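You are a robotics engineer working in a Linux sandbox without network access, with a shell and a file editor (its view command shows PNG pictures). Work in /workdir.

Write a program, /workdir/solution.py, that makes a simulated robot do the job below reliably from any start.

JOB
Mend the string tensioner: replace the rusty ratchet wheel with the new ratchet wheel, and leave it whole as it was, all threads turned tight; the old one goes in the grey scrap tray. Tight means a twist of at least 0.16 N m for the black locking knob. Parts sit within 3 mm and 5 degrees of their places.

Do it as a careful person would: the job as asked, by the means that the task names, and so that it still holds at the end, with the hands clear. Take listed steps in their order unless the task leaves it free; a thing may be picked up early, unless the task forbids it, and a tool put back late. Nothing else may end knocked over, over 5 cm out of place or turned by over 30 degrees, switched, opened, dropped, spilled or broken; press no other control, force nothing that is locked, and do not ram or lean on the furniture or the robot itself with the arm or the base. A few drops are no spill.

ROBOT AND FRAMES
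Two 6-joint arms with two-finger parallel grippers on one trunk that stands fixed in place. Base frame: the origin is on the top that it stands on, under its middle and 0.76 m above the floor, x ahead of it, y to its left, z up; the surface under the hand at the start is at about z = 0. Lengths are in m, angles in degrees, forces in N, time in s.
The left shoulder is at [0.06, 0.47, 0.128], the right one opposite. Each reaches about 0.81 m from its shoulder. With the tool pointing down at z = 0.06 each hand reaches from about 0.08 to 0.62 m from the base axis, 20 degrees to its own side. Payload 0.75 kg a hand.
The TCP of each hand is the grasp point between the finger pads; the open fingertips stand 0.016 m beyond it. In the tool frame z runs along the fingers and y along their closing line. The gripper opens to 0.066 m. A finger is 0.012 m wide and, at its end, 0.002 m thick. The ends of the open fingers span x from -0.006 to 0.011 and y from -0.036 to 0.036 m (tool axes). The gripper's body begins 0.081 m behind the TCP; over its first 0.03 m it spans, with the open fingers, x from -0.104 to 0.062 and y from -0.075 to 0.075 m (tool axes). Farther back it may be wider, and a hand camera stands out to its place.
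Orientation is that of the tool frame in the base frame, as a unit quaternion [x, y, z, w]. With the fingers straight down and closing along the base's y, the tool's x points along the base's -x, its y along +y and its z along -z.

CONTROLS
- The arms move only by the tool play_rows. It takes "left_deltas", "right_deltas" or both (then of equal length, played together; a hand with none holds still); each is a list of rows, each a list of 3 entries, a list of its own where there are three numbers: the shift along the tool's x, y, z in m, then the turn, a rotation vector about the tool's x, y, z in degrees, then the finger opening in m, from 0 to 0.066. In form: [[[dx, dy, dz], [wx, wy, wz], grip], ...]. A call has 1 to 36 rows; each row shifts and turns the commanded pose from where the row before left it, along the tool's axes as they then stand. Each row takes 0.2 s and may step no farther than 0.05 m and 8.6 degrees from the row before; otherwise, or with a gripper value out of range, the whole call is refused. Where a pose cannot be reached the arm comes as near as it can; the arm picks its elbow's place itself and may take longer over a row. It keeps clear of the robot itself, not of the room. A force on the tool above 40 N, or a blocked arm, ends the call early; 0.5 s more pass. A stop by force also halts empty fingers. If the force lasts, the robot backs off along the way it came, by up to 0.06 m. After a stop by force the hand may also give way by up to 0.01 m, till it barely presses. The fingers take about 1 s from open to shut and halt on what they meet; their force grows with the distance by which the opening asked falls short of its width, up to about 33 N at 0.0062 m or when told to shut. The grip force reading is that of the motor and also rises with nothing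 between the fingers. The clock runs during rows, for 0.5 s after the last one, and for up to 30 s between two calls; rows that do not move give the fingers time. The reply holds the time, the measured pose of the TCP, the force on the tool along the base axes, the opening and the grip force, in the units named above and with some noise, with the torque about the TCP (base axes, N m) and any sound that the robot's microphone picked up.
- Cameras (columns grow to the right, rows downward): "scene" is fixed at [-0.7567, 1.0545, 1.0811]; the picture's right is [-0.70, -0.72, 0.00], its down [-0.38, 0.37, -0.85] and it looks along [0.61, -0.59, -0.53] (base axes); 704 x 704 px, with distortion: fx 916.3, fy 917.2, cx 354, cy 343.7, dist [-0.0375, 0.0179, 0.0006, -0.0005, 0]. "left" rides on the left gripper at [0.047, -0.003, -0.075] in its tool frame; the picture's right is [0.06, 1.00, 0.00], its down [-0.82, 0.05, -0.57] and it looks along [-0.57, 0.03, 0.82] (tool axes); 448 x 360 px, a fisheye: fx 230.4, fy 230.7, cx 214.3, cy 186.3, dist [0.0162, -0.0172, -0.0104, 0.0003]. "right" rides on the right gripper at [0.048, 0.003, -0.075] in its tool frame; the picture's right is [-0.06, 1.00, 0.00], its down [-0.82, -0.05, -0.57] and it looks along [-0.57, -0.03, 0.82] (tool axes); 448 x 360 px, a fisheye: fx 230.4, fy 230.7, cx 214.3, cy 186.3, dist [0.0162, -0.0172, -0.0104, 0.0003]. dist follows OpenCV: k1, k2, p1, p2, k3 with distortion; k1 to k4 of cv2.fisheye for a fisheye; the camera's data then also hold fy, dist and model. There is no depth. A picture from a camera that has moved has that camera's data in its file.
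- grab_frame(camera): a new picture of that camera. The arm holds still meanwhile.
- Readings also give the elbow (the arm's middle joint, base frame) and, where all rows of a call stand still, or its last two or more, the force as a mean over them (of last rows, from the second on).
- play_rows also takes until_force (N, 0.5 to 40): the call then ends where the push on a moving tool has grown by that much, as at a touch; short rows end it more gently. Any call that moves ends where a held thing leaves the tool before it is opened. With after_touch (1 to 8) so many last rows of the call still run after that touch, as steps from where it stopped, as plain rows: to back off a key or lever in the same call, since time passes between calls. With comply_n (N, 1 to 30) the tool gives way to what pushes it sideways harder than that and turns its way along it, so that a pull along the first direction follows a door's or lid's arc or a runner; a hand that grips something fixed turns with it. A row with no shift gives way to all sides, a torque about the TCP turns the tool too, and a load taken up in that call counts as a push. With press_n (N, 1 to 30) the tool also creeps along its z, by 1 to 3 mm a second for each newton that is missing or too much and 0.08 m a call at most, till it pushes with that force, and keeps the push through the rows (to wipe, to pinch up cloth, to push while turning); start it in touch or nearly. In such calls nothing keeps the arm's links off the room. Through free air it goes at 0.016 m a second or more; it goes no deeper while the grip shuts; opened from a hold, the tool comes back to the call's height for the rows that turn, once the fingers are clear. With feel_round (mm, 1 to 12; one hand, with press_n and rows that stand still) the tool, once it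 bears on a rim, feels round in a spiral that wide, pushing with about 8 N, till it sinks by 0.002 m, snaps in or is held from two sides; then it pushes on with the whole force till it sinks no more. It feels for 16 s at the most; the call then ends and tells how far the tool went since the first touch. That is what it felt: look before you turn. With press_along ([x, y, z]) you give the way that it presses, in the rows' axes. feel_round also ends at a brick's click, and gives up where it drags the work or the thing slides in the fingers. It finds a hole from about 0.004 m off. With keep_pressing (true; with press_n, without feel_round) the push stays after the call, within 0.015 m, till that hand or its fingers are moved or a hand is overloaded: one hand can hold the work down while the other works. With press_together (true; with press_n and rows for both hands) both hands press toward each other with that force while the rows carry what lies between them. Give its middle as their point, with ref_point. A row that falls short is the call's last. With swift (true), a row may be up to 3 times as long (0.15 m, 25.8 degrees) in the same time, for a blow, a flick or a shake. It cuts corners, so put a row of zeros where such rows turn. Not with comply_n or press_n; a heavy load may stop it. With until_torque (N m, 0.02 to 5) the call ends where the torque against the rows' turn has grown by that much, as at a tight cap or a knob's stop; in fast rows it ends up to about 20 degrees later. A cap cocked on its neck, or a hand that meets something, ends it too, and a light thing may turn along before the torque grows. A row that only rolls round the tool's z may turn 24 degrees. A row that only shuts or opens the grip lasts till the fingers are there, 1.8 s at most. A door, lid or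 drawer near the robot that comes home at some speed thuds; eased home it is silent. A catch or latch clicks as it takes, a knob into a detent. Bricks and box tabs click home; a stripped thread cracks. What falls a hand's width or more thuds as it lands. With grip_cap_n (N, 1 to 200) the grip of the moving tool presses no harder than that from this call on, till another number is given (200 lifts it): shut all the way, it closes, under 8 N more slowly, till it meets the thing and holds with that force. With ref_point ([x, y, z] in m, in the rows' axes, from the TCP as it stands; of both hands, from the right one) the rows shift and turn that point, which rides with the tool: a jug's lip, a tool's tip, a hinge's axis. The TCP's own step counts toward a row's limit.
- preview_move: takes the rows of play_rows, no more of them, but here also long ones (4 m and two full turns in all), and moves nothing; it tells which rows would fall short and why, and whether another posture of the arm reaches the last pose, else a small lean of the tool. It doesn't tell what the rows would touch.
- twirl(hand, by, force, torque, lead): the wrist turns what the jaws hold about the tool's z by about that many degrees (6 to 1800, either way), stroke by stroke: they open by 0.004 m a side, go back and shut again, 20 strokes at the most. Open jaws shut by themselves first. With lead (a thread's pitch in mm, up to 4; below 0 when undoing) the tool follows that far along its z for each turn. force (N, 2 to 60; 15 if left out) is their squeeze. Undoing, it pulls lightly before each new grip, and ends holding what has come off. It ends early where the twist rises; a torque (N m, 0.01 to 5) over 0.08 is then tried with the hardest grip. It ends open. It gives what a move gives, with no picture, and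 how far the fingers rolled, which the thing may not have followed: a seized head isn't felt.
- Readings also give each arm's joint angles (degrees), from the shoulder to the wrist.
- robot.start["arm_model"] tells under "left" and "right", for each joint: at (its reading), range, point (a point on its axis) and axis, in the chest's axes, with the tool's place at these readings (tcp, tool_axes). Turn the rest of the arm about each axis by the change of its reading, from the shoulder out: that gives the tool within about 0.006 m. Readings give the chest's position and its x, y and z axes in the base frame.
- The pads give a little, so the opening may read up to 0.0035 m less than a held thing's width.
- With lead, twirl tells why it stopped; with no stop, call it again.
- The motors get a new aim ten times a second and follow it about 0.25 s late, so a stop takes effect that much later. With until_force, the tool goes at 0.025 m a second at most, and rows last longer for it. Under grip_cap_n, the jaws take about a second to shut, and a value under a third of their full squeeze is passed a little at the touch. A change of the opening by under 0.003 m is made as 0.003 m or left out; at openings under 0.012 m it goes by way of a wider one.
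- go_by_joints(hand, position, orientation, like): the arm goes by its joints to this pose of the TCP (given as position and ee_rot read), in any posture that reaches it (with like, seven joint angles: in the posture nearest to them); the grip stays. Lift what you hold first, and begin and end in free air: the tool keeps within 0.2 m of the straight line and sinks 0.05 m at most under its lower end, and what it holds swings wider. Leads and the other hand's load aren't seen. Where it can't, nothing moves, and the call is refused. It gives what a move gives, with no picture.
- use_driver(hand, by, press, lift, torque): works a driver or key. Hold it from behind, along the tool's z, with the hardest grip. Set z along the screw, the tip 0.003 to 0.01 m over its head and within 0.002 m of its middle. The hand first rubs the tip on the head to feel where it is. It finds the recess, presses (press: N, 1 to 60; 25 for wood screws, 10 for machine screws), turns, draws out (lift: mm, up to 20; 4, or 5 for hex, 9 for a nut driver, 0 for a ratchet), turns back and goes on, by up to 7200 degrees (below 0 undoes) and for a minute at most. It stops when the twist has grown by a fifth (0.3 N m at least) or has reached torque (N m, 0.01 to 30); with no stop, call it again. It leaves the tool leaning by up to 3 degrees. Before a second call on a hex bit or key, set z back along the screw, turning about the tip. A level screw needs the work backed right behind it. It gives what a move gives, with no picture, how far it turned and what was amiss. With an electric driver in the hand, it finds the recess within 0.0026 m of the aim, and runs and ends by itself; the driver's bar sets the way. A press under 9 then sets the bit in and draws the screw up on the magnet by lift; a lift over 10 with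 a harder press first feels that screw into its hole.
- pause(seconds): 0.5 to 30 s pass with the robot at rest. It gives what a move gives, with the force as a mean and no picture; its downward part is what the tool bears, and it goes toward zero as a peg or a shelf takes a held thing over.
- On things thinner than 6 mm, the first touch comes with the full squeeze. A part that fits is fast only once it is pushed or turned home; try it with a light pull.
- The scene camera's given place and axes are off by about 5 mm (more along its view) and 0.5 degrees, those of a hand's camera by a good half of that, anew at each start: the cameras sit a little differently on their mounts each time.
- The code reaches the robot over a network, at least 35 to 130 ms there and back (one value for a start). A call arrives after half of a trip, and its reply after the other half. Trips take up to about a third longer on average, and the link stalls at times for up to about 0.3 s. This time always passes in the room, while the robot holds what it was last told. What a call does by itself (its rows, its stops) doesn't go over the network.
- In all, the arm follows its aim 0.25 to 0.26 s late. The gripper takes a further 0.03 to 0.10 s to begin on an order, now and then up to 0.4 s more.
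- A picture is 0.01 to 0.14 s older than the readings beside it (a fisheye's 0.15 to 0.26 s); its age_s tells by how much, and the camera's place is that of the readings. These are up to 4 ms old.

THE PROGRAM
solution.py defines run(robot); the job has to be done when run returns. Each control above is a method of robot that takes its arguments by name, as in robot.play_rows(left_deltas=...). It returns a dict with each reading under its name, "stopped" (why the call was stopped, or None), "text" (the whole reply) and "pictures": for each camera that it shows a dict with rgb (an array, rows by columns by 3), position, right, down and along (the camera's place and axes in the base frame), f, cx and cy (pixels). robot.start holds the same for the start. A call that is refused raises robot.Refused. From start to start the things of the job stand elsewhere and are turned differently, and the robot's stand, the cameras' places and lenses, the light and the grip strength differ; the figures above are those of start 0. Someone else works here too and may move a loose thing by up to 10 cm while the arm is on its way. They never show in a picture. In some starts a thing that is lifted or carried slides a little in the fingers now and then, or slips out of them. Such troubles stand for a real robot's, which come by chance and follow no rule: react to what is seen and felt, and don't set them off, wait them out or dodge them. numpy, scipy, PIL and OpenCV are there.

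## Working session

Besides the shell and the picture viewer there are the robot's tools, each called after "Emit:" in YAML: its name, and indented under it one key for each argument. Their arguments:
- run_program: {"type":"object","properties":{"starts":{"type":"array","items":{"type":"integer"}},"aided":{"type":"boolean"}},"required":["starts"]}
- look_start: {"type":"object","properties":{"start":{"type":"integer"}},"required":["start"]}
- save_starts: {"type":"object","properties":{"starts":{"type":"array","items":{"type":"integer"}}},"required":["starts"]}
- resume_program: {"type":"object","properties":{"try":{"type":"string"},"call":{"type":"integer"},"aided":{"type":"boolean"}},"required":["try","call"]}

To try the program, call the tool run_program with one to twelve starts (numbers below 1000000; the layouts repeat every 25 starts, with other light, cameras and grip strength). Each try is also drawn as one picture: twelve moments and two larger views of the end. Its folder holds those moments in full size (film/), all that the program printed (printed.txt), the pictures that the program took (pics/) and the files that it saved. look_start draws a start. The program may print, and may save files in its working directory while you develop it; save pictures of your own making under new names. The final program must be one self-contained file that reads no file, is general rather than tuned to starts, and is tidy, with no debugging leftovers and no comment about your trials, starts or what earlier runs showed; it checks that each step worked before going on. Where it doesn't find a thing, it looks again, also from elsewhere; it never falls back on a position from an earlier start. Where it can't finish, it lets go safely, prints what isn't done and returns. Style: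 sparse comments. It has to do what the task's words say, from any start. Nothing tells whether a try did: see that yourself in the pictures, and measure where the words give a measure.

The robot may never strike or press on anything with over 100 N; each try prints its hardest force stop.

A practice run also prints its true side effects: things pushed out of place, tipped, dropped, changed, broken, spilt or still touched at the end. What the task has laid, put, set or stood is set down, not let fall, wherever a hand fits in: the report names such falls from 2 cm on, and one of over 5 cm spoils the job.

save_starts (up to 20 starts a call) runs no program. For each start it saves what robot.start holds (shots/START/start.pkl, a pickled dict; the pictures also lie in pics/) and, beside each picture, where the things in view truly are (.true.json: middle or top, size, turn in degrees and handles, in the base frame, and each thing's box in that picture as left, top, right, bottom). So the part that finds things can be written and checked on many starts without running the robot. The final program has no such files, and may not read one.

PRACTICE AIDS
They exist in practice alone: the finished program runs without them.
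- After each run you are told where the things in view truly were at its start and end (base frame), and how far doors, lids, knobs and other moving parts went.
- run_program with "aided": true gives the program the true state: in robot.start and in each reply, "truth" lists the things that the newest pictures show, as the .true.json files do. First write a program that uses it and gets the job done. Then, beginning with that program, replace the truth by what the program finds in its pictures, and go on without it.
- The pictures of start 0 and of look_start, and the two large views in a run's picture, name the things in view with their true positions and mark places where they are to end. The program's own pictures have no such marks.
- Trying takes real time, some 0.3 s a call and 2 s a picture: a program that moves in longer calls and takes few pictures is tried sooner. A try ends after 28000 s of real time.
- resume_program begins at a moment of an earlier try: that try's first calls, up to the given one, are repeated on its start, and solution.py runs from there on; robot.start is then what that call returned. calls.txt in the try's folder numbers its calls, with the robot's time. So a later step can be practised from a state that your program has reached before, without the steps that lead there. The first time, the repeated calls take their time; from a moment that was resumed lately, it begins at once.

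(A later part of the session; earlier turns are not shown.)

```bash
cd /workdir && cat src/a_arm.py src/b_view.py
```

```text
"""Mend the string tensioner: swap the rusty ratchet wheel for the new one."""
import contextlib
import copy

import cv2
import numpy as np
from scipy.optimize import least_squares
from scipy.spatial.transform import Rotation

UP = np.array([0.0, 0.0, 1.0])
LEVEL = np.eye(3)
DOWN = np.diag([-1.0, 1.0, -1.0])
OPEN = 0.066
TIPS = np.array([0.003, 0.0, 0.016])  # between the fingertips, in tool axes
JOINTS = [0, 1, 3, 4, 5, 6]


class Trouble(Exception):
    """The job cannot be finished."""


class Setback(Trouble):
    """A step has failed and may be tried again."""


def rot(vector):
    return Rotation.from_rotvec(vector).as_matrix()


def rotvec(matrix):
    return Rotation.from_matrix(matrix).as_rotvec()


def unit(v):
    return v / np.linalg.norm(v, axis=-1, keepdims=True)


def wrap(angle, period=2 * np.pi):
    return (angle + period / 2) % period - period / 2


def at(xy, z):
    return np.array([xy[0], xy[1], z])


def toward(yaw):
    return np.array([np.cos(yaw), np.sin(yaw)])


def apart(a, b):
    return np.linalg.norm(np.asarray(a)[..., :2] - np.asarray(b)[..., :2], axis=-1)


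def pointing_down(yaw):
    """The tool pointing down, its camera looking toward yaw and its fingers closing across it."""
    return rot(UP * yaw) @ DOWN


def turn_onto(a, b):
    axis = np.cross(a, b)
    return rot(axis * np.arctan2(np.linalg.norm(axis), a @ b) / (np.linalg.norm(axis) + 1e-12))


def given_pose(picture):
    axes = np.array([picture["right"], picture["down"], picture["along"]]).T
    return rot(rotvec(axes)), np.array(picture["position"], float)


class Arm:
    """One arm, driven in true poses: its joint offsets and joint friction are taken into account."""

    def __init__(self, robot, side):
        self.robot, self.side = robot, side
        model = robot.start["arm_model"][side]
        chest = np.array(robot.start["chest position"])
        self.q0 = np.radians(model["at"])[JOINTS]
        self.limits = np.radians(model["range"])[JOINTS]
        self.points = np.array(model["point"])[JOINTS] + chest
        self.axes = unit(np.array(model["axis"])[JOINTS])
        self.p0 = np.array(model["tcp"]) + chest
        self.R0 = rot(rotvec(np.array(model["tool_axes"]).T))
        self.foot = at(self.points[0], 0.0)
        R, t = given_pose(robot.start["pictures"][side])
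        self.eye_R, self.eye_t = self.R0.T @ R, self.R0.T @ (t - self.p0)
        # Offsets of five joints, the foot's turn and shift, the camera mount's turn and shift.
        self.errors = np.zeros(17)
        self.trim = np.zeros((2, 6))
        self.grip, self.holds = OPEN, None
        self.read(robot.start)
        self.command = self.q.copy()

    def fk(self, q, jacobian=False):
        R, t, axes, points = np.eye(3), np.zeros(3), [], []
        for axis, point, r in zip(self.axes, self.points, rot(self.axes * (q - self.q0)[:, None])):
            axes.append(R @ axis)
            points.append(R @ point + t)
            t = t + R @ (point - r @ point)
            R = R @ r
        p = R @ self.p0 + t
        if not jacobian:
            return p, R @ self.R0
        axes = np.array(axes)
        return p, R @ self.R0, np.vstack([np.cross(axes, p - np.array(points)).T, axes.T])

    def ik(self, p, R, q):
        q = q.copy()
        for _ in range(60):
            now_p, now_R, J = self.fk(q, True)
            miss = np.r_[p - now_p, rotvec(R @ now_R.T)]
            if np.abs(miss).max() < 1e-6:
                return q
            step = np.linalg.solve(J.T @ J + 1e-6 * np.eye(6), J.T @ miss)
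            q += step * min(1.0, 0.25 / np.abs(step).max())
        raise Setback(f"the {self.side} arm cannot reach {np.round(p, 3)}")

    def true_pose(self, q, errors):
        p, R = self.fk(q + np.r_[0.0, errors[:5]])
        lean = rot(errors[5:8])
        return self.foot + errors[8:11] + lean @ (p - self.foot), lean @ R

    def joints_for(self, p, R, near):
        offsets, lean = np.r_[0.0, self.errors[:5]], rot(self.errors[5:8])
        return self.ik(self.foot + lean.T @ (p - self.foot - self.errors[8:11]), lean.T @ R, near + offsets) - offsets

    def shift_frame(self, seen, true, turn):
        """Moves the arm's idea of the room, so that what it saw at one place lies at another."""
        turn = rot(UP * turn)
        self.errors[5:8] = rotvec(turn @ rot(self.errors[5:8]))
        self.errors[8:11] = at(true, 0.0) + turn @ (self.foot + self.errors[8:11] - at(seen, 0.0)) - self.foot
        self.read(self.reply)

    def read(self, reply):
        self.reply = reply
        q = np.radians(reply[self.side + "_joint angles"])[JOINTS]
        p, _, J = self.fk(q, True)
        miss = np.array(reply[self.side + "_position"]) - p
        self.q = q + np.linalg.solve(J[:3].T @ J[:3] + 0.02 * np.eye(6), J[:3].T @ miss)
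        self.p, self.R = self.true_pose(self.q, self.errors)
        self.width = reply[self.side + "_gripper_width"]
        self.force = np.array(reply.get(self.side + "_mean force", reply[self.side + "_wrist_force"]))
        return reply

    def heading(self, xy):
        return np.arctan2(xy[1] - self.foot[1], xy[0] - self.foot[0])

    def upright(self, xy, turn=0.0):
        return pointing_down(self.heading(xy) + turn)

    def lean_and_turn(self, p, R):
        lean = turn_onto(-UP, R[:, 2])
        ahead = -(lean.T @ R)[:, 0]
        return rotvec(lean), wrap(np.arctan2(ahead[1], ahead[0]) - self.heading(p))

    def distance(self, xy):
        return apart(xy, self.foot + self.errors[8:11])

    def beyond(self, xy, z):
        """How far a place lies outside the reach of the hand pointing down."""
        return self.distance(xy) - np.interp(z, [0.075, 0.165, 0.2, 0.25], [0.578, 0.55, 0.53, 0.495])

    def nearest(self, xy, z):
        shift = np.clip(0.0, self.beyond(xy, z), self.distance(xy) - 0.18)
        return at(xy[:2] - shift * toward(self.heading(xy)), z)

    def lag(self, q, way):
        """Where each joint comes to rest beside its command after moving the given way."""
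        load = 0.49 * np.sin(q[1] + 0.2) + 0.3 * np.sin(q[1] + q[2])
        ahead = np.radians([-0.18, -0.45 + 1.2 * load, 0.15, -0.2, -0.35, -0.1])
        back = np.radians([0.1, 0.55 + 3.3 * load, 0.9, 0.15, 0.25, 0.1])
        return np.where(way > 0, ahead + self.trim[0], back + self.trim[1])

    def play(self, commands, **options):
        rows = []
        p, R = self.fk(self.command)
        for command in commands:
            to_p, to_R = self.fk(command)
            shift, turn = R.T @ (to_p - p), np.degrees(rotvec(R.T @ to_R))
            n = int(max(np.linalg.norm(shift) / 0.049, np.linalg.norm(turn) / 8.5)) + 1
            part = rot(np.radians(turn) / n)
            for _ in range(n):
                rows.append([(shift / n).tolist(), (turn / n).tolist(), self.grip])
                shift = part.T @ shift
            p, R = to_p, to_R
        self.command = commands[-1].copy()
        return self.send(rows, **options)

    def send(self, rows, **options):
        for i in range(0, len(rows), 36):
            reply = self.read(self.robot.play_rows(**{self.side + "_deltas": rows[i:i + 36]}, **options))
            if reply["stopped"] or "out of reach" in reply["text"]:
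                self.sync()
                return reply["stopped"] or "out of reach"
        return None

    def follow(self, poses, step=0.03, rest=2, **options):
        """Goes through true poses in straight lines; returns why it was stopped, if it was."""
        p, R, path = self.p, self.R, [self.q]
        for to_p, to_R in poses:
            turn = rotvec(R.T @ to_R)
            n = int(max(np.linalg.norm(to_p - p) / step, np.linalg.norm(turn) / np.radians(6.5))) + 1
            for k in np.arange(1, n + 1) / n:
                path.append(self.joints_for(p + k * (to_p - p), R @ rot(k * turn), path[-1]))
            p, R = to_p, to_R
        return self.trace(path[1:], rest, **options)

    def trace(self, path, rest=2, **options):
        """Leads each joint's command by its friction; a joint that need hardly move is left at rest."""
        anchor, way = self.q.copy(), np.zeros(6)
        command, commands = self.command.copy(), []
        for q in path:
            ahead = (q - anchor) * way > 0
            moves = ahead | (np.abs(q - anchor) > np.radians([0.12, 0.1, 0.12, 0.25, 0.15, 0.3]))
            way, anchor = np.where(moves, np.sign(q - anchor), way), np.where(moves, q, anchor)
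            command = np.where(moves, q - self.lag(q, way), command)
            commands.append(command)
        return self.play(commands + [command] * rest, **options)

    def reaches(self, p, R):
        """Whether the hand can turn to these axes where it is, and then go to the place."""
        (now_p, now_R), (to_p, to_R) = self.fk(self.command), self.fk(self.joints_for(p, R, self.q))
        rows = [[[0, 0, 0], np.degrees(rotvec(now_R.T @ to_R)).tolist(), self.grip],
                [((to_p - now_p) @ to_R).tolist(), [0, 0, 0], self.grip]]
        return "fall short" not in self.robot.preview_move(**{self.side + "_deltas": rows})["text"]

    def aim(self, p, R, within=0.0006):
        """Comes down to a pose with a run-up of every joint, anew till friction is allowed for."""
        goal = self.joints_for(p, R, self.q)
        run = self.joints_for(p + UP * 0.01, R, goal) - goal
        run = np.where(run >= 0, 1, -1) * np.maximum(np.abs(run), np.radians(0.8))
        run[[0, 3, 5]] = np.radians([0.8, 1.0, 1.0])
        for _ in range(7):
            self.trace([goal + k * run for k in (1.0, 1.0, 0.75, 0.5, 0.25, 0.0)], rest=3)
            if apart(self.p, p) < within:
                return
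            self.trim[(run > 0).astype(int), range(6)] += np.clip(0.8 * (self.q - goal), -0.005, 0.005)

    @property
    def turn(self):
        return self.lean_and_turn(self.p, self.R)[1]

    def roll(self, turn, pace=23.9, **options):
        """Brings the hand to a turn, anticlockwise as seen from above, by its last joint alone."""
        angle = self.turn - turn
        n = int(abs(np.degrees(angle)) / pace) + 1
        self.command[5] += angle * np.sign(self.axes[5] @ self.R0[:, 2])
        rows = [[[0, 0, 0], [0, 0, np.degrees(angle) / n], self.grip]] * n + [[[0, 0, 0], [0, 0, 0], self.grip]]
        return self.send(rows, **options)

    def sync(self, command=None):
        """Sets the robot's commanded pose, which stops and long chains of rows leave uncertain."""
        self.command = (self.q if command is None else command).copy()
        p, R = self.fk(self.command)
        with contextlib.suppress(self.robot.Refused):
            self.read(self.robot.go_by_joints(hand=self.side, position=p.tolist(),
                                              orientation=Rotation.from_matrix(R).as_quat().tolist(),
                                              like=self.reply[self.side + "_joint angles"]))

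    def set_grip(self, width, rest=2, **options):
        self.grip = float(np.clip(width, 0.0, OPEN))
        return self.play([self.command] * (1 + rest), **options)

    def look(self):
        return View(self.robot.grab_frame(camera=self.side)["pictures"][self.side], self)


class Grid:
    """A level raster: columns run along x, rows along y."""

    def __init__(self, low, high, cell):
        self.low, self.cell = np.array(low, float), cell
        self.x, self.y = np.meshgrid(np.arange(low[0], high[0], cell, dtype=np.float32),
                                     np.arange(low[1], high[1], cell, dtype=np.float32))

    def points(self, z):
        return np.dstack([self.x, self.y, np.full_like(self.x, z)])

    def place(self, cells):
        return self.low + self.cell * np.asarray(cells, float)

    def coarser(self, times):
        return Grid(self.low, self.place(np.subtract(self.x.shape[::-1], 0.5)), times * self.cell)

    def cells(self, xy):
        return (np.asarray(xy)[..., :2] - self.low) / self.cell


TABLE = Grid((-0.05, -0.6), (0.6, 0.55), 0.001)


class View:
    """A hand camera's picture with its true pose."""

    def __init__(self, picture, arm):
        self.arm, self.width = arm, arm.width
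        self.rgb = np.asarray(picture["rgb"], np.float32)
        self.gray = cv2.cvtColor(self.rgb, cv2.COLOR_RGB2GRAY)
        self.tone = np.sqrt(self.rgb * (100 / max(np.median(self.gray), 10)) + 8)
        self.soft = cv2.GaussianBlur(self.tone, (0, 0), 0.6)
        self.f = np.array([picture["f"], picture["fy"]], np.float32)
        self.c = np.array([picture["cx"], picture["cy"]], np.float32)
        self.k = [float(k) for k in picture["dist"]]
        R, t = given_pose(picture)
        tool = R @ arm.eye_R.T
        self.q = arm.ik(t - tool @ arm.eye_t, tool, arm.q)
        self.place(arm.errors)
        self.free = self.clear_of_fingers()

    def pose(self, errors):
        p, R = self.arm.true_pose(self.q, errors)
        return R @ rot(errors[11:14]) @ self.arm.eye_R, p + R @ (self.arm.eye_t + errors[14:]), p, R

    def place(self, errors):
        self.R, self.t, self.tool_p, self.tool_R = self.pose(errors)

    def bent(self, angle):
        a2, k = angle * angle, self.k
        return 1 + a2 * (k[0] + a2 * (k[1] + a2 * (k[2] + a2 * k[3])))

    def project(self, points):
        points = np.asarray(points)
        c = (points - self.t.astype(points.dtype)) @ self.R.astype(points.dtype)
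        r = np.hypot(c[..., 0], c[..., 1]) + 1e-9
        angle = np.arctan2(r, c[..., 2])
        pixels = c[..., :2] * (angle * self.bent(angle) / r)[..., None] * self.f + self.c
        return np.where((angle < 1.25)[..., None], pixels, -99)

    def rays(self, pixels):
        a = (np.asarray(pixels, float) - self.c) / self.f
        d = np.linalg.norm(a, axis=-1) + 1e-12
        angle = d.copy()
        for _ in range(8):
            angle = d / self.bent(angle)
        return np.concatenate([a * (np.sin(angle) / d)[..., None], np.cos(angle)[..., None]], -1) @ self.R.T

    def on_level(self, pixels, z):
        rays = self.rays(pixels)
        return self.t + rays * ((z - self.t[2]) / rays[..., 2:])

    def sample(self, image, points, how=cv2.INTER_LINEAR):
        u = self.project(points).astype(np.float32)
        return cv2.remap(image, u[..., 0], u[..., 1], how)

    def clear_of_fingers(self):
        free = np.zeros(self.gray.shape, np.uint8)
        cv2.circle(free, tuple(int(c) for c in self.c), 245, 1, -1)
        half = self.width / 2
        for side in (-1, 1):
            finger = np.array([[x, side * (half + y), z] for x, y, z in (
                (0.012, -0.002, 0.019), (0.012, 0.006, 0.019), (-0.008, -0.002, 0.019), (-0.008, 0.006, 0.019),
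                (0.014, -0.002, -0.04), (0.014, 0.03, -0.03), (0.014, 0.045, -0.05), (-0.03, -0.002, -0.07),
                (0.005, -0.002, -0.07), (-0.01, 0.05, -0.07))])
            pixels = self.project(self.tool_p + finger @ self.tool_R.T)
            corner = [[free.shape[1] * (side > 0), y] for y in (170, free.shape[0])]
            hull = cv2.convexHull(np.vstack([pixels[pixels[:, 0] != -99], corner]).astype(np.int32))
            cv2.fillConvexPoly(free, hull, 0)
        return free

    def without(self, points):
        """The same view, with what lies behind these points left out."""
        view, pixels = copy.copy(self), self.project(points)
        view.free = cv2.fillConvexPoly(self.free.copy(), cv2.convexHull(pixels.astype(np.int32)), 0)
        return view

    def flatten(self):
        """Lays the picture on the table, with even contrast."""
        points = TABLE.points(0.0)
        near = np.hypot(TABLE.x - self.t[0], TABLE.y - self.t[1]) < 1.5 * self.t[2]
        seen = ((self.sample(self.free, points, cv2.INTER_NEAREST) > 0) & near).astype(np.float32)
        gray = cv2.GaussianBlur(self.sample(self.gray, points), (0, 0), 0.8)
        weight = cv2.blur(seen, (25, 25)) + 1e-3
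        gray = (gray - cv2.blur(gray * seen, (25, 25)) / weight) * seen
        gray /= np.sqrt(np.abs(cv2.blur(gray * gray, (25, 25))) / weight + 25)
        self.flat = np.clip(128 + 50 * gray, 0, 255).astype(np.uint8)
        self.flat_seen = cv2.erode(seen.astype(np.uint8), np.ones((17, 17), np.uint8))
```

```bash
cd /workdir && cat src/c_edges.py src/d_calibrate.py src/f_bench.py
```

```text
class Outline:
    """Points on a thing's edges, in its own axes, with the way each edge runs (anticlockwise round the thing).

    side 1 marks lower edges, seen where the wall faces the camera, -1 upper edges, which stand
    out where it faces away, 0 edges seen all round. rough is how far the true edge strays.
    """

    def __init__(self, points, ways, side=0, rough=0.0):
        self.points, self.ways = np.array(points), np.array(ways)
        self.normals = np.cross(self.ways, UP)
        self.side, self.rough = side + np.zeros(len(points)), rough + np.zeros(len(points))
        self.visible = len(points) - np.abs(self.side).sum() / 2

    def __add__(self, other):
        return Outline(*(np.concatenate([getattr(self, name), getattr(other, name)])
                         for name in ("points", "ways", "side", "rough")))


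def ring(radius, z=0.0, side=0, rough=0.0):
    a = np.linspace(0, 2 * np.pi, int(24 + 2400 * radius), endpoint=False)
    return Outline(np.c_[radius * np.cos(a), radius * np.sin(a), z + 0 * a], np.c_[-np.sin(a), np.cos(a), 0 * a],
                   side, rough)


def line(a, b, side=0, gap=0.003):
    a, b = np.array(a), np.array(b)
    n = int(np.linalg.norm(b - a) / gap) + 1
    return Outline(np.linspace(a, b, n + 2)[1:-1], [unit(b - a)] * n, side)


def rectangle(length, width, side=0, corner=0.0):
    x, y = length / 2, width / 2
    edges = [line([s * x, s * (corner - y), 0], [s * x, s * (y - corner), 0], side)
             + line([s * (x - corner), s * y, 0], [s * (corner - x), s * y, 0], side) for s in (1, -1)]
    return edges[0] + edges[1]


def oval(length, width, fullness=2.2):
    circle = unit(ring(0.06).points)
    points = circle / np.linalg.norm(circle, fullness, axis=1, keepdims=True) * [length / 2, width / 2, 0]
    return Outline(points, unit(np.roll(points, -1, 0) - np.roll(points, 1, 0)))


def saw(radii, z, teeth, yaw):
    """A ratchet's teeth, whose steep flanks run anticlockwise from the first radius to the second."""
    corners = [at(radius * toward(yaw + 2 * np.pi * k / teeth + angle), z)
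               for k in range(teeth) for radius, angle in zip(radii, (0.0, 0.02))]
    flanks = [line(a, b, gap=0.0014) for a, b in zip(corners, corners[1:] + corners[:1])]
    return sum(flanks[1:], flanks[0])


def level_edges(view, grid, z):
    """Edge directions (as doubled angles) of a picture laid on the level z, and where it shows that level."""
    points = grid.points(z)
    seen = view.sample(view.free, points, cv2.INTER_NEAREST) > 0
    seen &= np.hypot(grid.x - view.t[0], grid.y - view.t[1]) < 1.7 * (view.t[2] - z)
    seen = cv2.erode(seen.astype(np.uint8), np.ones((3, 3), np.uint8)).astype(np.float32)
    image = cv2.GaussianBlur(view.sample(view.tone, points), (0, 0), 0.7)
    gx, gy = (cv2.Sobel(image, cv2.CV_32F, 1 - k, k, scale=0.125) for k in (0, 1))
    power = (gx * gx + gy * gy).sum(2)
    scale = seen / (power + cv2.blur(power, (5, 5)) + 0.02) * 1.6
    return (gx * gx - gy * gy).sum(2) * scale, 2 * (gx * gy).sum(2) * scale, seen


def outline_votes(edges, grid, outline, yaw=0.0):
    """For each cell as the outline's middle: the share of it that edges bear out, and the share in sight."""
    points, normals = (a @ rot(UP * yaw).T for a in (outline.points, outline.normals))
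    cells = points[:, :2] / grid.cell
    half = int(np.abs(cells).max()) + 2
    low = np.floor(cells).astype(int)
    weights = (normals[:, 0] ** 2 - normals[:, 1] ** 2, 2 * normals[:, 0] * normals[:, 1], np.ones(len(cells)))
    maps = []
    for image, weight in zip(edges, weights):
        kernel = np.zeros((2 * half + 1, 2 * half + 1), np.float32)
        for corner in ((0, 0), (0, 1), (1, 0), (1, 1)):
            share = np.prod(1 - np.abs(low + corner - cells), axis=1)
            np.add.at(kernel, (half + low[:, 1] + corner[1], half + low[:, 0] + corner[0]), weight * share)
        maps.append(cv2.filter2D(image, -1, kernel / len(cells), borderType=cv2.BORDER_CONSTANT))
    return maps[0] + maps[1], maps[2]


def peaks(score, grid, count=5, spacing=0.015):
    score, found = score.copy(), []
    for _ in range(count):
        row, column = np.unravel_index(np.argmax(score), score.shape)
        found.append((grid.place([column, row]), float(score[row, column])))
        cv2.circle(score, (int(column), int(row)), int(spacing / grid.cell), -1e9, -1)
    return found


def edges_across(view, outline, p, R, reach):
    """Edges that cross the outline's normals within reach pixels.

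    Gives, for each point in sight: how a change of pose moves it, its roughness in pixels, and
    the places and strengths of the edges along its normal.
    """
    points, normals = p + outline.points @ R.T, outline.normals @ R.T
    facing = (unit(view.t - points) * normals).sum(1)
    keep = (facing * outline.side >= 0) & (view.sample(view.free, points[None], cv2.INTER_NEAREST)[0] > 0)
    if keep.sum() < 4:
        return None
    points = points[keep]
    u = view.project(points)
    slopes = np.stack([view.project(points + 1e-5 * axis) - u for axis in R.T], 2) / 1e-5
    along = unit(np.einsum("nij,nj->ni", slopes, outline.ways[keep]))
    across = along[:, ::-1] * [1, -1]
    shift = np.einsum("ni,nij->nj", across, slopes)
    steps = np.arange(-reach - 1.5, reach + 1.6, 0.5)
    lanes = []
    for lane in (-1.2, 0.0, 1.2):
        pixels = (u[:, None] + across[:, None] * steps[:, None] + lane * along[:, None]).astype(np.float32)
        lanes.append(cv2.remap(view.soft, pixels[..., 0], pixels[..., 1], cv2.INTER_LINEAR,
                               borderMode=cv2.BORDER_REPLICATE))
    profile = sum(lanes) / 3
    rise = np.linalg.norm(profile[:, 4:] - profile[:, :-4], axis=2) / 2
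    sideways = np.linalg.norm(lanes[2] - lanes[0], axis=2)[:, 3:-3] / 2.4
    before, top, after = rise[:, :-2], rise[:, 1:-1], rise[:, 2:]
    places = steps[3:-3] + 0.25 * np.clip((after - before) / (2 * top - before - after + 1e-9), -1, 1)
    strengths = (top > before) * (top >= after) * top ** 2 / (top ** 2 + 4 * sideways ** 2 + 0.25 ** 2)
    rough = outline.rough[keep] * np.abs((shift * outline.normals[keep]).sum(1))
    return np.c_[shift, np.cross(outline.points[keep], shift)], rough, places, strengths ** 2, np.flatnonzero(keep)


def fit_outline(views, outline, p, R, spread, reach=6):
    """Moves a pose till its outline lies on edges; spread is how freely, along and about its own axes.

    Gives the pose, the share of the outline in sight that edges bear out, and the share in sight.
    """
    spread, moved = np.array(spread, float), np.zeros(6)
    for reach, blurs in ((reach, (reach / 2, reach / 3, reach / 4)), (4, (1.5, 1.2, 1.0)), (3, (0.8, 0.6, 0.6))):
        found = [e for e in (edges_across(view, outline, p, R, reach) for view in views) if e]
        if not found:
            return p, R, 0.0, 0.0
        J, rough, places, strengths, _ = (np.concatenate(a) for a in zip(*found))
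        J, step = J * spread, np.zeros(6)
        for blur in np.repeat(blurs, 3):
            width = np.hypot(blur, rough)
            pull = strengths * np.exp(-0.5 * ((places - (J @ step)[:, None]) / width[:, None]) ** 2)
            mass = pull.sum(1) + 1e-9
            weight = mass / (mass + 0.15) / width ** 2 / 4
            aim = (pull * places).sum(1) / mass
            step = np.linalg.solve(J.T @ (J * weight[:, None]) + np.eye(6), J.T @ (weight * aim) - moved)
        moved += step
        p, R = p + R @ (step * spread)[:3], R @ rot((step * spread)[3:])
    return p, R, float(np.sqrt(pull.max(1)).mean()), len(J) / len(views) / outline.visible


def shared_rays(a, b, levels):
    """Rays, in camera axes, to spots of the cloth that two views both show."""
    both = a.flat_seen & b.flat_seen
    if both.sum() < 3000:
        return None
    here = cv2.goodFeaturesToTrack(a.flat, 200, 0.15, 8, mask=both, blockSize=9)
    if here is None:
        return None
    there, found, unlike = cv2.calcOpticalFlowPyrLK(a.flat, b.flat, here, None, winSize=(17, 17), maxLevel=levels)
    good = (found[:, 0] > 0) & (unlike[:, 0] < 14)
    if good.sum() < 20:
        return None
    here, there = here[good, 0], there[good, 0]
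    _, flat = cv2.findHomography(here, there, cv2.RANSAC, 1.0)
    if flat is None or flat.sum() < 20:
        return None
    return [unit(np.c_[TABLE.place(c[flat[:, 0] > 0]), np.zeros(flat.sum())] - v.t) @ v.R
            for c, v in ((here, a), (there, b))]


def table_misses(pose_a, rays_a, pose_b, rays_b):
    """How far apart matched rays meet the table, as an angle."""
    spots, reach = [], []
    for (R, t), rays in ((pose_a, rays_a), (pose_b, rays_b)):
        rays = rays @ R.T
        reach.append(-t[2] / rays[:, 2:])
        spots.append(t[:2] + rays[:, :2] * reach[-1])
    return ((spots[0] - spots[1]) / np.hypot(*reach)).ravel()


def fingertips_seen(views):
    """Where the fingertips lie in the camera's axes, from views that were all taken with open fingers."""
    view = copy.copy(views[0])
    view.soft = np.median([other.soft for other in views], 0).astype(np.float32)
    view.free = np.ones_like(view.free)
    half = np.mean([other.width for other in views]) / 2 + 0.0002
    fingers = [line([0.0071, s * half, 0.016], [-0.001, s * half, 0.016], gap=0.0007)
               + line([-0.0023, s * half, 0.014], [-0.0088, s * half, -0.024], gap=0.0015)
               + line([0.0086, s * (half + 0.002), 0.0136], [0.0134, s * (half + 0.0164), -0.014], gap=0.0012)
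               for s in (-1, 1)]
    shifts = [[x, y, 0.0] for x in (-0.003, 0.003) for y in (-0.003, 0.003)]
    fits = [fit_outline([view], fingers[0] + fingers[1], view.tool_p + view.tool_R @ shift, view.tool_R,
                        [0.004] * 3 + [0] * 3, reach=12) for shift in shifts]
    p, R, borne, _ = max(fits, key=lambda fit: fit[2])
    return (p + R @ TIPS - view.t) @ view.R if borne > 0.6 else None


def calibrate(arm, views):
    """Finds the arm's errors with which all views agree on the cloth and show the fingers where they are."""
    spread = np.r_[np.radians([0.6, 0.6, 3, 3, 3, 0.5, 0.5, 1e-3]), 1e-6, 1e-6, 0.002, np.radians([0.3] * 3), [0.003] * 3]
    tips = fingertips_seen(views)
    for levels in (3, 2, 0):
        for view in views:
            view.flatten()
        pairs = [(i, j, shared_rays(views[i], views[j], levels)) for i in range(len(views)) for j in range(i)]
        pairs = [pair for pair in pairs if pair[2]]
        if len(pairs) < len(views) - 1:
            return False

        def misses(x):
            poses = [view.pose(x * spread) for view in views]
            e = np.concatenate([table_misses(poses[i][:2], a, poses[j][:2], b) for i, j, (a, b) in pairs]) / 0.002
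            R, t, tool_p, tool_R = poses[0]
            off = [] if tips is None else ((tool_p + tool_R @ TIPS - t) @ R - tips) / 0.00005
            return np.r_[e / (1 + e * e) ** 0.25, off, 4 * x]

        fit = least_squares(misses, arm.errors / spread, max_nfev=25)
        arm.errors = fit.x * spread
        for view in views:
            view.place(arm.errors)
    arm.read(arm.reply)
    arm.fit = (len(pairs), np.median(np.abs(fit.fun)), tips is not None)  #DEV
    return np.median(np.abs(fit.fun)) < 0.8


def bare_cloth(views):
    """Where views from different places agree on the table's level, so that nothing stands there."""
    def mean(image):
        return cv2.blur(image, (21, 21))

    for view in views:
        view.flatten()
    flats = [cv2.GaussianBlur(view.flat.astype(np.float32) - 128, (0, 0), 1.0) for view in views]
    flats = [flat / np.sqrt(mean(flat * flat) + 30) for flat in flats]
    bare = np.zeros(TABLE.x.shape, np.uint8)
    for i, a in enumerate(views):
        for j, b in enumerate(views[:i]):
            if apart(a.t, b.t) > 0.06:
                bare |= (mean(flats[i] * flats[j]) > 0.55) & a.flat_seen & b.flat_seen
    return bare


HOVER, LOW = 0.165, 0.075  # heights of the TCP over the spindle and over the open table
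TRUNK = np.zeros(2)


def hand_gap(points, p, R, inner):
    """About how near the open hand comes to some points; its fingers will close in to inner."""
    x, y, z = ((points - p) @ R).T
    back = TIPS[2] - z
    finger = np.max([-back, np.abs(x - TIPS[0]) - 0.006 - 0.1 * back, inner - np.abs(y),
                     0.85 * (np.abs(y) - 0.036 - 0.6 * back)], 0)
    body = np.max([z + BODY, np.abs(x + 0.021) - 0.083, np.abs(y) - 0.075], 0)
    return np.minimum(finger, body).min()


def slab(low, high, z):
    return Grid(low, np.add(high, 0.001), 0.004).points(z).reshape(-1, 3)


def pillar(radius, height):
    return np.vstack([ring(radius, z).points for z in np.arange(height, 0.0, -0.01)])


class Bench:
    """What is known of the things on the table."""

    def __init__(self):
        self.parts = make_parts()
        self.base = Box("tensioner base", 0.1885, 0.123, 0.019, -1, 0.008)
        self.tray = Box("grey scrap tray", 0.118, 0.098, 0.031, 0, 0.012)
        self.board = Box("spare part board", 0.09, 0.09, 0.008, -1, 0.004)
        self.spindle, self.leaflet, self.clutter = None, None, []
        self.bare = np.zeros(TABLE.x.shape, np.uint8)

    def safe_height(self, xy):
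        """How low the hand may travel and turn at a place."""
        room = min(apart(xy, self.spindle) - 0.06, 2 * (apart(xy, TRUNK) - 0.12))
        return max(np.clip(HOVER - 1.1 * room, LOW, HOVER), self.leaflet.headroom(xy))

    def on_spindle(self, part):
        return part.p is not None and apart(part.p, self.spindle) < 0.01 and part.p[2] < 0.2

    def seat(self, part):
        return at(self.spindle, part.seat + part.height)

    def shift_spindle(self, shift):
        stack = [part for part in self.parts if self.on_spindle(part)]
        self.spindle = self.spindle + shift
        self.base.p = at(self.spindle, self.base.height)
        for part in stack:
            part.p = at(self.spindle, part.p[2])

    def past_spindle(self, view, part):
        """A view without the length of the spindle that stands above a part."""
        top = part.seat + part.height + 0.008
        if top > SPINDLE_TIP:
            return view
        return view.without(at(self.spindle, 0.0) + np.vstack([ring(0.0058, z).points for z in (top, SPINDLE_TIP)]))

    def others(self, part):
        return [other for other in self.parts if other is not part and other.p is not None and not other.lost]

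    def claimed(self, part, p):
        """Whether another part is known to be at a place."""
        return any(np.linalg.norm(p - other.p) < 0.02 for other in self.others(part))

    def obstacles(self, part):
        """Clouds of points on all that stands round a part."""
        base, tray, board = self.base, self.tray, self.board
        clouds = self.clutter + [other.hull(other.p, other.R) for other in self.others(part)]
        clouds += [at(part.p, 0.0) + slab((-0.05, -0.05), (0.05, 0.05), 0.0),
                   at(self.spindle, 0.0) + pillar(0.005, 0.125), pillar(0.05, 0.15), self.leaflet.points,
                   base.p + slab(-base.size / 2, base.size / 2, 0.0) @ base.R.T,
                   np.vstack([tray.rim, tray.rim - UP * 0.015])]
        if board.p is not None:
            clouds += [board.p + slab(-board.size / 2, board.size / 2, 0.0) @ board.R.T,
                       board.p + ring(0.005, 0.012).points]
        return clouds

    def grip_choices(self, arm, part, pitches=(0,)):
        """Tool axes for taking a loose part, and how cramped the hand is in them; the roomiest first."""
        clouds, choices = self.obstacles(part), []
        for pitch in np.radians(pitches):
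            for turn in np.radians(np.arange(-135, 136, 7.5)):
                R = turn_onto(UP, part.R[:, 2]) @ arm.upright(part.p, turn) @ rot([0, pitch, 0])
                gaps = np.array([hand_gap(cloud, part.tool_at(R), R, part.radius - 0.002) for cloud in clouds])
                choices.append((R, np.exp(-gaps / 0.005).sum() + 0.02 * turn ** 2 + pitch ** 2))
        return sorted(choices, key=lambda choice: choice[1])

    def spindle_axes(self, arm):
        """Fingers across the base, where they miss its pawl and post."""
        return arm.upright(self.spindle, wrap(self.base.yaw - arm.heading(self.spindle), np.pi))

    def free_spot(self, part, arms, near):
        """A bare place for a part that these arms reach, as near to another as may be, and the first arm's axes."""
        grid = TABLE.coarser(4)
        xy = grid.points(0.0)[..., :2]
        room = cv2.distanceTransform(self.bare, cv2.DIST_L2, 5)[::4, ::4] * TABLE.cell
        gaps = [room - 0.035, grid.x - 0.06, 0.47 - np.abs(grid.y), apart(xy, TRUNK) - 0.175,
                apart(xy, self.spindle) - 0.125, (0.04 - self.leaflet.headroom(xy)) / 2]
        gaps += [box.distance(xy) - part.radius - 0.025 for box in (self.base, self.tray, self.board)
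                 if box.p is not None]
        gaps += [apart(xy, other.p) - other.radius - part.radius - 0.027 for other in self.others(part)]
        for arm in arms:
            gaps += [arm.distance(xy) - 0.22, -5 * (arm.beyond(xy, LOW) + 0.008)]
        cost = apart(xy, near) + sum((np.minimum(gap, 0) / 0.015) ** 2 for gap in gaps)
        choices = []
        for spot, score in peaks(-cost, grid, 20):
            part.p, part.R = at(spot, part.height), LEVEL
            R, cramp = self.grip_choices(arms[0], part)[0]
            choices.append((2 * cramp - score, at(spot, 0.0), R))
        return min(choices, key=lambda choice: choice[0])[1:]
```

```bash
cd /workdir && cat src/tj.py src/tf.py src/x1.py src/z_dev.py; cat an59.py an60.py an58.py an57.py; cat off.py wl.py brief.sh; ls runs v | head -150
```

```text
NOTES = []
RESUME = None
NULL = False
PROBE = True
LIMIT = 5
def test(robot):
    if RESUME: S = pickle.load(open(RESUME, 'rb')); robot.start = S['start']
    job = Job(robot); robot.job = job
    def note(*a):
        line = '%3d %5.0f ' % (robot.n, robot.t) + ' '.join(str(x) for x in a); NOTES.append(line)
        open('notes.txt', 'a').write(line + '\n')
    def mm(v): return '[' + ' '.join('%.1f' % (x * 1000) for x in v) + ']'
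    def deg(v): return '[' + ' '.join('%.1f' % np.degrees(x) for x in v) + ']'
    def tr(part):
        x = robot.truth.get(part.name)
        return '' if not x else 'T%s t%s' % (mm(x['centre']), x['tilt'])
    last = {}
    fit = Part.fit
    def spy_fit(s, *a, **k):
        r = fit(s, *a, **k); last['q'] = max(r[2], last.get('q', 0) if last.get('n') == robot.n else 0); last['n'] = robot.n; return r
    Part.fit = spy_fit
    def after(cls, name, say):
        f = getattr(cls, name)
        def g(*a, **k):
            try: r = f(*a, **k)
            except Trouble as e:
                if last.get('e') is not e: note('!!', name, str(e), 'q %.2f' % last.get('q', 0))
                last['e'] = e; raise
            t = say(r, *a)
            if t: note(name, t)
            return r
        setattr(cls, name, g)
    after(Job, 'survey', lambda r, j, arm, *a: '%s %s %s yaw %.1f base %s q %.2f %s' % (arm.side, arm.fit, mm(r[1]), np.degrees(r[2]), mm(j.base.p), last['q'], deg(arm.errors[:5])))
    after(Job, 'find_things', lambda r, j: 'tray %s new %s %s board %s racket %s' % (mm(j.tray.p), mm(j.new.p), tr(j.new), j.board.p is not None and mm(j.board.p), len(j.clutter)))
    after(Job, 'refit', lambda r, j, part, *a: '%s %s tilt %s moved %.1f q %.2f %s' % (part.name[:9], mm(part.p), deg(part.R[:2, 2]), r * 1000, last['q'], tr(part)))
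    after(Job, 'in_hand', lambda r, j, arm: '%s %s held %s tilt %s w %.1f F %s q %.2f %s' % (arm.holds.name[:9], mm(arm.holds.p), mm(arm.holds.held_p - arm.holds.grip), deg(arm.holds.held_R[:2, 2]), arm.width * 1000, np.round(arm.force), last['q'], tr(arm.holds)))
    after(Job, 'lower', lambda r, j, arm, p, R: '%s off %s F %s' % (r, mm(arm.p - p), np.round(arm.force)))
    after(Arm, 'aim', lambda r, arm, p, R: 'off %s' % mm(arm.p - p))
    after(Arm, 'send', lambda r, arm, *a: r and '%s %s F %s' % (r[8:18] + r[32:60], mm(arm.p), np.round(arm.force)))
    after(Arm, 'roll', lambda r, arm, a: a * (-1 if job.new.p is not None and job.on_spindle(job.new) else 1) > 0 and '%s F %s Tz %s q6 %.0f' % (mm(arm.p), np.round(arm.force), arm.reply[arm.side + '_ft_torque'][2], np.degrees(arm.q[5])))
    def dump(k):
        pickle.dump(dict(k=k, errors={a.side: a.errors for a in job.arms}, trim={a.side: a.trim for a in job.arms}, start=robot.start, spindle=job.spindle, bare=job.bare, leaflet=job.leaflet.__dict__,
            active=job.active and job.active.side, clutter=job.clutter, things=[(x.p, x.R) for x in job.parts + (job.base, job.tray, job.board)]), open('state_%03d.pkl' % robot.n, 'wb'))
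    def stepped(r, j, step, part):
        k = j.steps().index((step, part)) + 1; dump(k)
        if k == 6 and NULL: j.confirm(copy.copy(j.new), j.seat(j.new), LEVEL)
        return '===== %d %s %s' % (k, part.name, tr(part))
    after(Job, 'persist', stepped)
    srch = Job.search
    def limited(j, part):
        last['s'] = last.get('s', 0) + 1
        if last['s'] > LIMIT: raise Trouble('dev limit')
        return srch(j, part)
    Job.search = limited
    after(Job, 'find_things', lambda r, j: dump(0))
    after(Job, 'search', lambda r, j, part: '%s %s %s' % (part.name, mm(part.p), tr(part)))
    after(Job, 'confirm', lambda r, j, part, p, R: '%s %s %s q %.2f %s' % (part.name[:9], mm(p), r, last['q'], tr(part)))
    after(Job, 'locate', lambda r, j, box, *a: '%s %s %s' % (box.name, mm(box.p), tr(box)))
    after(Job, 'reach_round', lambda r, j, arm, part, *a: '%s %s pitch %.0f' % (arm.side, mm(part.held_p - part.grip), np.degrees(part.held_R[0, 2])))
    after(Arm, 'sync', lambda r, arm, *a: '')
    after(Job, 'recover', lambda r, j: 'ok')
    after(Job, 'check_hold', lambda r, j, arm: '')
    after(Job, 'move', lambda r, j, *a: '')
    for nm in ('turn_over', 'close_in', 'enter', 'mount', 'screw_on', 'unscrew', 'check_base', 'grip_axes', 'bring'): after(Job, nm, lambda *a: '')
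    tw = robot.twirl
    def twirl(**k):
        r = tw(**k); note('twirl', r['stopped'], r['text'].split('chest axes')[1][55:].strip().replace('\n', ' ')); return r
    robot.twirl = twirl
    if 'faults' in globals(): faults(job, robot, note, mm)
    try:
        if RESUME:
            robot.n = int(RESUME[-7:-4]); now = robot.pause(seconds=0.5)
            for a in job.arms: a.errors, a.trim = S['errors'][a.side], S['trim'][a.side]; a.read(now); a.sync()
            job.spindle, job.bare, job.active = S['spindle'], S['bare'], S['active'] and getattr(job, S['active'])
            job.leaflet = Leaflet.__new__(Leaflet); job.leaflet.__dict__ = S['leaflet']
            job.clutter = S.get('clutter', [])
            for x, (p, R) in zip(job.parts + (job.base, job.tray, job.board), S['things']): x.p, x.R = p, R
            if 'experiment' in globals(): return experiment(job, robot, note, mm, tr)
            for step, part in job.steps()[S['k']:]: job.persist(step, part)
            job.retire(job.active)
        else: job.run()
        print('done')
        if PROBE:
            pickle.dump({n: x for n, x in robot.truth.items()}, open('truth_done.pkl', 'wb'))
            arm = job.nearest_arm(job.spindle); knob = job.knob
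            job.reach_round(arm, knob, arm.upright(job.spindle, 0.0))
            def yaw():
                arm.look(); return robot.truth['black locking knob']['yaw']
            y0 = yaw(); out = []
            for t in (0.17, 0.21, 0.25, 0.30):
                arm.set_grip(0.0, grip_cap_n=200)
                st = arm.roll(arm.turn + np.radians(25), pace=1.5, until_torque=t) or ''
                arm.set_grip(0.046); arm.roll(0.0)
                out.append('%.2f:%s:%s' % (t, 'T' if 'torque' in st else '-', round(yaw() - y0, 1)))
            note('PROBE', *out)
            arm.set_grip(OPEN); job.rise(arm); job.retire(arm)
    finally:
        robot.grab_frame(camera='scene')
        pickle.dump({n: x for n, x in robot.truth.items()}, open('truth.pkl', 'wb'))

PROBE = False
LIMIT = 14
def faults(job, robot, note, mm):
    rng = np.random.default_rng(int(abs(robot.start['left_position'][0]) * 1e5) + 7)
    st = dict(left=None, done=set())
    take = Job.take
    def take2(j, arm, part):
        key = (part.name, j.on_spindle(part))
        st['left'] = None
        if part.name.split()[0] in ('rusty', 'new', 'brass', 'blue') and key not in st['done'] and rng.random() < 0.7:
            st['done'].add(key); st['left'] = rng.uniform(0.09, 0.22) if key[1] else rng.uniform(0.03, 0.25)
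        return take(j, arm, part)
    Job.take = take2
    play = robot.play_rows
    def play_rows(**k):
        arm = job.active
        if not (arm and arm.holds and st['left'] is not None) or 'until_force' in k: return play(**k)
        key = arm.side + '_deltas'; rows = k[key]
        for i, row in enumerate(rows):
            st['left'] -= np.linalg.norm(row[0])
            if st['left'] < 0:
                st['left'] = None; still = [0, 0, 0]
                r = play(**{key: rows[:i] + [[x[0], x[1], 0.058] for x in rows[i:i + 3]] + [[still, still, 0.058]] * 2})
                r = dict(play(**{key: [[still, still, 0.0]] * 2})); r['stopped'] = 'xxxxxxxxINJECTED  '
                return r
        return play(**k)
    robot.play_rows = play_rows

RESUME='/workdir/runs/028_start37/state_189.pkl'
def experiment(job, robot, note, mm, tr):
    for part in (job.spacers[1], job.new, job.spacers[0]):
        job.turn_over(part)
        robot.grab_frame(camera='scene')
        note('FLIPPED', part.name, tr(part))
        job.confirm(part, part.p, part.R)


import pickle, time, traceback
np.set_printoptions(precision=2, suppress=True, linewidth=200)
class Spy:
    def __init__(s, robot):
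        s._r = robot; s.log = []; s.start = robot.start; s.Refused = robot.Refused; s.n = 0; s.t = 0; s.truth = {}
        s.note(robot.start)
    def note(s, r):
        for x in r.get('truth', []) or []: s.truth[x['name']] = x
    def __getattr__(s, name):
        f = getattr(s._r, name)
        def g(**k):
            try: r = f(**k)
            except s.Refused as e:
                open('notes.txt', 'a').write('!! REFUSED %s %s\n' % (name, str(e)[:150])); raise
            s.n += 1; s.t = r.get('time', s.t)
            s.log.append((name, k, r)); s.note(r)
            return r
        return g
def run(robot):
    spy = Spy(robot)
    try:
        test(spy)
    except Exception:
        t = traceback.format_exc(); open("trace.txt", "w").write(t); print(t.splitlines()[-1], [l.split()[-1] for l in t.splitlines() if "File" in l and l.split()[-1] != "g"])
    finally:
        pickle.dump((robot.start, spy.log), open('log.pkl', 'wb'))
from off import *
import sys
for run,name in (('030_start1000','blue'),('030_start1003','brass'),('030_start1015','blue'),('030_start1001','blue'),('028_start88','new'),('030_start1013','rusty')):
    lines=[l.split() for l in open(f'runs/{run}/notes.txt')]
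    n0=[int(w[0]) for w in lines if 'check_hold' in w and name in w][-1]
    arms,V,st,log=views_of(run);del log
    V=[v for v in V if v.n>n0];part={p.name.split()[0]:p for p in make_parts()}[name]
    T=V[2].truth[part.name];print(run,T['centre'],T['tilt'])
    for v in V[:3]+V[8:10]:
        t=time.time();f=part.seek(v,LEANINGS);c=np.array(T['centre'])+v.off
        print('  %.1fs'%(time.time()-t),['%.2f %s t%.0f'%(s,((p-c)*1000).round() if np.linalg.norm(p-c)<.03 else 'x',np.degrees(np.arccos(R[2,2]))) for p,R,s in f])
    del V
from off import *
import sys
for d in sorted(sum([glob.glob('runs/'+a) for a in sys.argv[1:]],[])):
    run=d.split('/')[1]
    S,V,T=survey_of(run);part=make_parts()[1];c=S['things'][1][0]
    t=time.time();f=[x for v in V[:5] for x in part.seek(v)]
    print(run,'%.1fs'%(time.time()-t),'true',sorted([round(s,2) for p,R,s in f if apart(p,c)<.012])[::-1][:3],'false',sorted([round(s,2) for p,R,s in f if apart(p,c)>.012])[::-1][:2])
from wl import *
import sys
D=sum([pickle.load(open('v/%s.pkl'%a,'rb')) for a in sys.argv[1:]],[]);P={p.name.split()[0]:p for p in make_parts()}
import collections
out=collections.defaultdict(list)
for run,n,vs,name,p,ok,T,t in D:
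    part=P[name]
    if len(part.outlines)<2 or apart(p,T)>0.022 or (name=='rusty' and n%3): continue
    if run.startswith('033') and name=='brass': t=180
    vs=[wake(v) for v in vs];s=[];b=[]
    for up in (False,True):
        part.upended=up
        f=max((part.fit(vs,p+UP*dz,LEVEL,[.004]*3+[.12,.12,0],10) for dz in (-.004,0,.004)),key=lambda f:f[2]);s.append(f[2])
        if hasattr(part,'toothed'): b.append(max(fit_outline(vs,o,f[0],f[1],[.002]*3+[.05,.05,.04],4)[2] for o in part.toothed[up]))
    out[name,t>90].append('%.2f/%.2f'%tuple(s)+('(%.2f/%.2f)'%tuple(b) if b else '')+('t%d'%t if 8<t<170 else ''))
for k in sorted(out): print(k,' '.join(out[k]),'\n')
# dataset of confirm pairs (and look_round triples) with truth
from off import *
import re,gc,sys,os
out=[]
for d in sorted(sum([glob.glob('runs/'+a) for a in sys.argv[2:]],[])):
    run=d.split('/')[1];want=[]
    if not os.path.exists(d+'/notes.txt'): continue
    for l in open(d+'/notes.txt'):
        w=l.split()
        if w[2]=='confirm':
            p=np.array([float(x)/1000 for x in re.search(r'\[(\S+) (\S+) (\S+)\]',l).groups()])
            m=re.search(r'T\[(\S+) (\S+) (\S+)\] t(\d+)',l)
            if m: want.append((int(w[0]),w[3],p,'True' in l,np.array([float(x)/1000 for x in m.groups()[:3]]),int(m[4])))
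    if not want: continue
    f=sorted(glob.glob(d+'/state_*.pkl'))
    src=open(d+'/solution.py').read();m=re.findall(r"^RESUME='(.*)'",src,re.M)
    S=pickle.load(open(m[-1] if m else f[0],'rb'));n0=int(m[-1][-7:-4]) if m else 0
    st,log=pickle.load(open(d+'/log.pkl','rb'))
    arms={h:Arm(Fake(S['start']),h) for h in ('left','right')}
    for h in arms: arms[h].errors=S['errors'][h]
    pics=[(n0+n+1,n) for n,(name,k,r) in enumerate(log) if name=='grab_frame' and k['camera']!='scene']
    def view(i):
        j=i
        while 'time' not in log[j][2] or 'left_position' not in log[j][2]: j-=1
        h=log[i][1]['camera'];arms[h].read(log[j][2])
        v=View(log[i][2]['pictures'][h],arms[h]);v.arm=None;v.rgb=v.rgb.astype(np.uint8);v.gray=v.tone=v.soft=None;return v
    for n,name,p,ok,T,t in want:
        if apart(p,S['spindle'])<0.012: continue
        out.append((run,n,[view(i) for a,i in pics if a<=n][-2:] if 0 else [view(i) for a,i in [x for x in pics if x[0]<=n][-2:]],name,p,ok,T,t))
    del log;gc.collect()
pickle.dump(out,open('v/%s.pkl'%sys.argv[1],'wb'));print(len(out))
import pickle,glob,numpy as np,cv2,time
from core import *
np.set_printoptions(precision=2,suppress=True,linewidth=200)
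class Fake:
    def __init__(s,st): s.start=st
def load(run):
    d=(glob.glob(f'/workdir/runs/{run}')+glob.glob(f'/workdir/runs/{run}*'))[0]
    st,log=pickle.load(open(d+'/log.pkl','rb'))
    arms={h:Arm(Fake(st),h) for h in ('left','right')}
    V=[];truth={}
    for n,(name,k,r) in enumerate(log):
        for x in r.get('truth',[]) or []: truth[x['name']]=x
        if 'time' in r:
            for a in arms.values(): a.read(r)
        if name=='grab_frame' and k['camera']!='scene':
            v=View(r['pictures'][k['camera']],arms[k['camera']]);v.n=n+1;v.truth=dict(truth);V.append(v)
    return arms,V,st,log
def save(ims,out='/workdir/v/a.png',cols=None):
    ims=[np.clip(i,0,255).astype(np.uint8) for i in ims]
    ims=[i if i.ndim==3 else np.dstack([i]*3) for i in ims]
    cols=cols or len(ims);h=max(i.shape[0] for i in ims);w=max(i.shape[1] for i in ims)
    W=np.zeros((h*((len(ims)+cols-1)//cols),w*cols,3),np.uint8)
    for k,i in enumerate(ims): W[k//cols*h:k//cols*h+i.shape[0],k%cols*w:k%cols*w+i.shape[1]]=i
    cv2.imwrite(out,W[...,::-1])

def views_of(run):
    """All views of a job run with the run's own calibration (from state pickle or recomputed)."""
    arms,V,st,log=load(run)
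    d=(glob.glob(f'/workdir/runs/{run}')+glob.glob(f'/workdir/runs/{run}*'))[0]
    f=sorted(glob.glob(d+'/state_*.pkl'))
    if f:
        S=pickle.load(open(f[0],'rb'))
        for h in arms: arms[h].errors=S['errors'][h]
    else:
        for h in arms: calibrate(arms[h],[v for v in V if v.arm is arms[h]][:9])
    for v in V: v.place(v.arm.errors)
    # offset from the true frame to each arm's frame, by the knob
    knob=make_parts()[-1];off={}
    for h in arms:
        vs=[v for v in V if v.arm is arms[h]][7:9];c=np.array(vs[-1].truth['black locking knob']['centre'])
        best=max((knob.fit(vs,at(c[:2]+[dx,dy],.133),LEVEL,[.003,.003,.001,0,0,0]) for dx in(-.01,0,.01) for dy in (-.01,0,.01)),key=lambda f:f[2])
        off[h]=at(best[0]-c,0)
    for v in V: v.off=off[v.arm.side]
    return arms,V,st,log

def survey_of(run):
    d=glob.glob(f'/workdir/runs/{run}')[0]
    f=sorted(glob.glob(d+'/state_*.pkl'))
    S=pickle.load(open(f[0],'rb')); n0=int(f[0][-7:-4])
    st,log=pickle.load(open(d+'/log.pkl','rb')); log=log[:n0]
    arms={h:Arm(Fake(st),h) for h in ('left','right')}
    for h in arms: arms[h].errors=S['errors'][h]
    V=[];T={}
    for name,k,r in log:
        for x in r.get('truth',[]) or []: T[x['name']]=x
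        if 'time' in r:
            for a in arms.values(): a.read(r)
        if name=='grab_frame' and k['camera']!='scene': V.append(View(r['pictures'][k['camera']],arms[k['camera']]))
    return S,V[:18],T
from off import *
def wake(v):
    v=copy.copy(v);v.rgb=v.rgb.astype(np.float32);v.gray=cv2.cvtColor(v.rgb,cv2.COLOR_RGB2GRAY)
    v.tone=np.sqrt(v.rgb*(100/max(np.median(v.gray),10))+8);v.soft=cv2.GaussianBlur(v.tone,(0,0),0.6);return v
def crop(v,p,R,outline,s=4,h=70):
    u=v.project(p);x0,y0=int(u[0])-h,max(int(u[1])-h,0)
    im=cv2.resize(np.ascontiguousarray(v.rgb[y0:y0+2*h,max(x0,0):x0+2*h]).astype(np.uint8),None,fx=s,fy=s,interpolation=cv2.INTER_CUBIC);x0=max(x0,0)
    if outline is not None:
        pts=p+outline.points@R.T;f=(unit(v.t-pts)*(outline.normals@R.T)).sum(1)
        for q in v.project(pts[f*outline.side>=0]): cv2.circle(im,(int((q[0]-x0+.5)*s),int((q[1]-y0+.5)*s)),1,(0,255,0),-1)
    return im
#!/bin/bash
for d in /workdir/runs/$1*; do echo "## $(basename $d)"; grep -E '!!|search|locate|twirl|PROBE|lower False' $d/notes.txt | cut -c1-${2:-170} | head -${3:-9}; tail -1 $d/notes.txt | cut -c1-130; done
runs:
003_start0
004_start0
004_start4
004_start9
005_start9
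006_start9
007_start9
008_start9
009_start9
010_start9
011_start9
012_start15
012_start17
012_start2
012_start22
012_start24
012_start3
012_start8
013_start0
014_start9
015_start9
016_start17
016_start2
016_start24
016_start4
017_start17
017_start2
017_start24
017_start4
018_start11
018_start17
018_start24
018_start30
018_start4
018_start5
019_start24
020_start24
021_start24
022_start1
022_start10
022_start12
022_start13
022_start14
022_start16
022_start18
022_start19
022_start20
022_start21
022_start6
022_start7
023_start18
023_start23
023_start25
023_start27
023_start28
023_start29
023_start33
023_start34
023_start40
023_start46
023_start47
023_start55
024_start18
024_start43
024_start51
024_start56
024_start57
024_start60
024_start62
024_start63
024_start64
024_start66
024_start69
024_start74
025_start14
026_start75
026_start76
026_start77
026_start78
026_start79
026_start80
026_start81
026_start82
026_start83
026_start84
026_start85
026_start86
027_start52
027_start58
027_start61
027_start76
027_start87
027_start90
027_start91
027_start92
027_start93
027_start94
027_start97
027_start99
028_start26
028_start37
028_start41
028_start44
028_start53
028_start54
028_start65
028_start72
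028_start88
028_start89
028_start90
028_start95
029_start88
030_start1000
030_start1001
030_start1002
030_start1003
030_start1013
030_start1015
031_start88
032_start37
033_start37

v:
D.pkl
K.pkl
P.pkl
S.pkl
S2.pkl
V15.pkl
a.png
b.png
ba0.pkl
ba9.pkl
conf.pkl
leaf.pkl
m0.png
m1.png
m2.png
m3.png
rows.pkl
wheels.pkl
```

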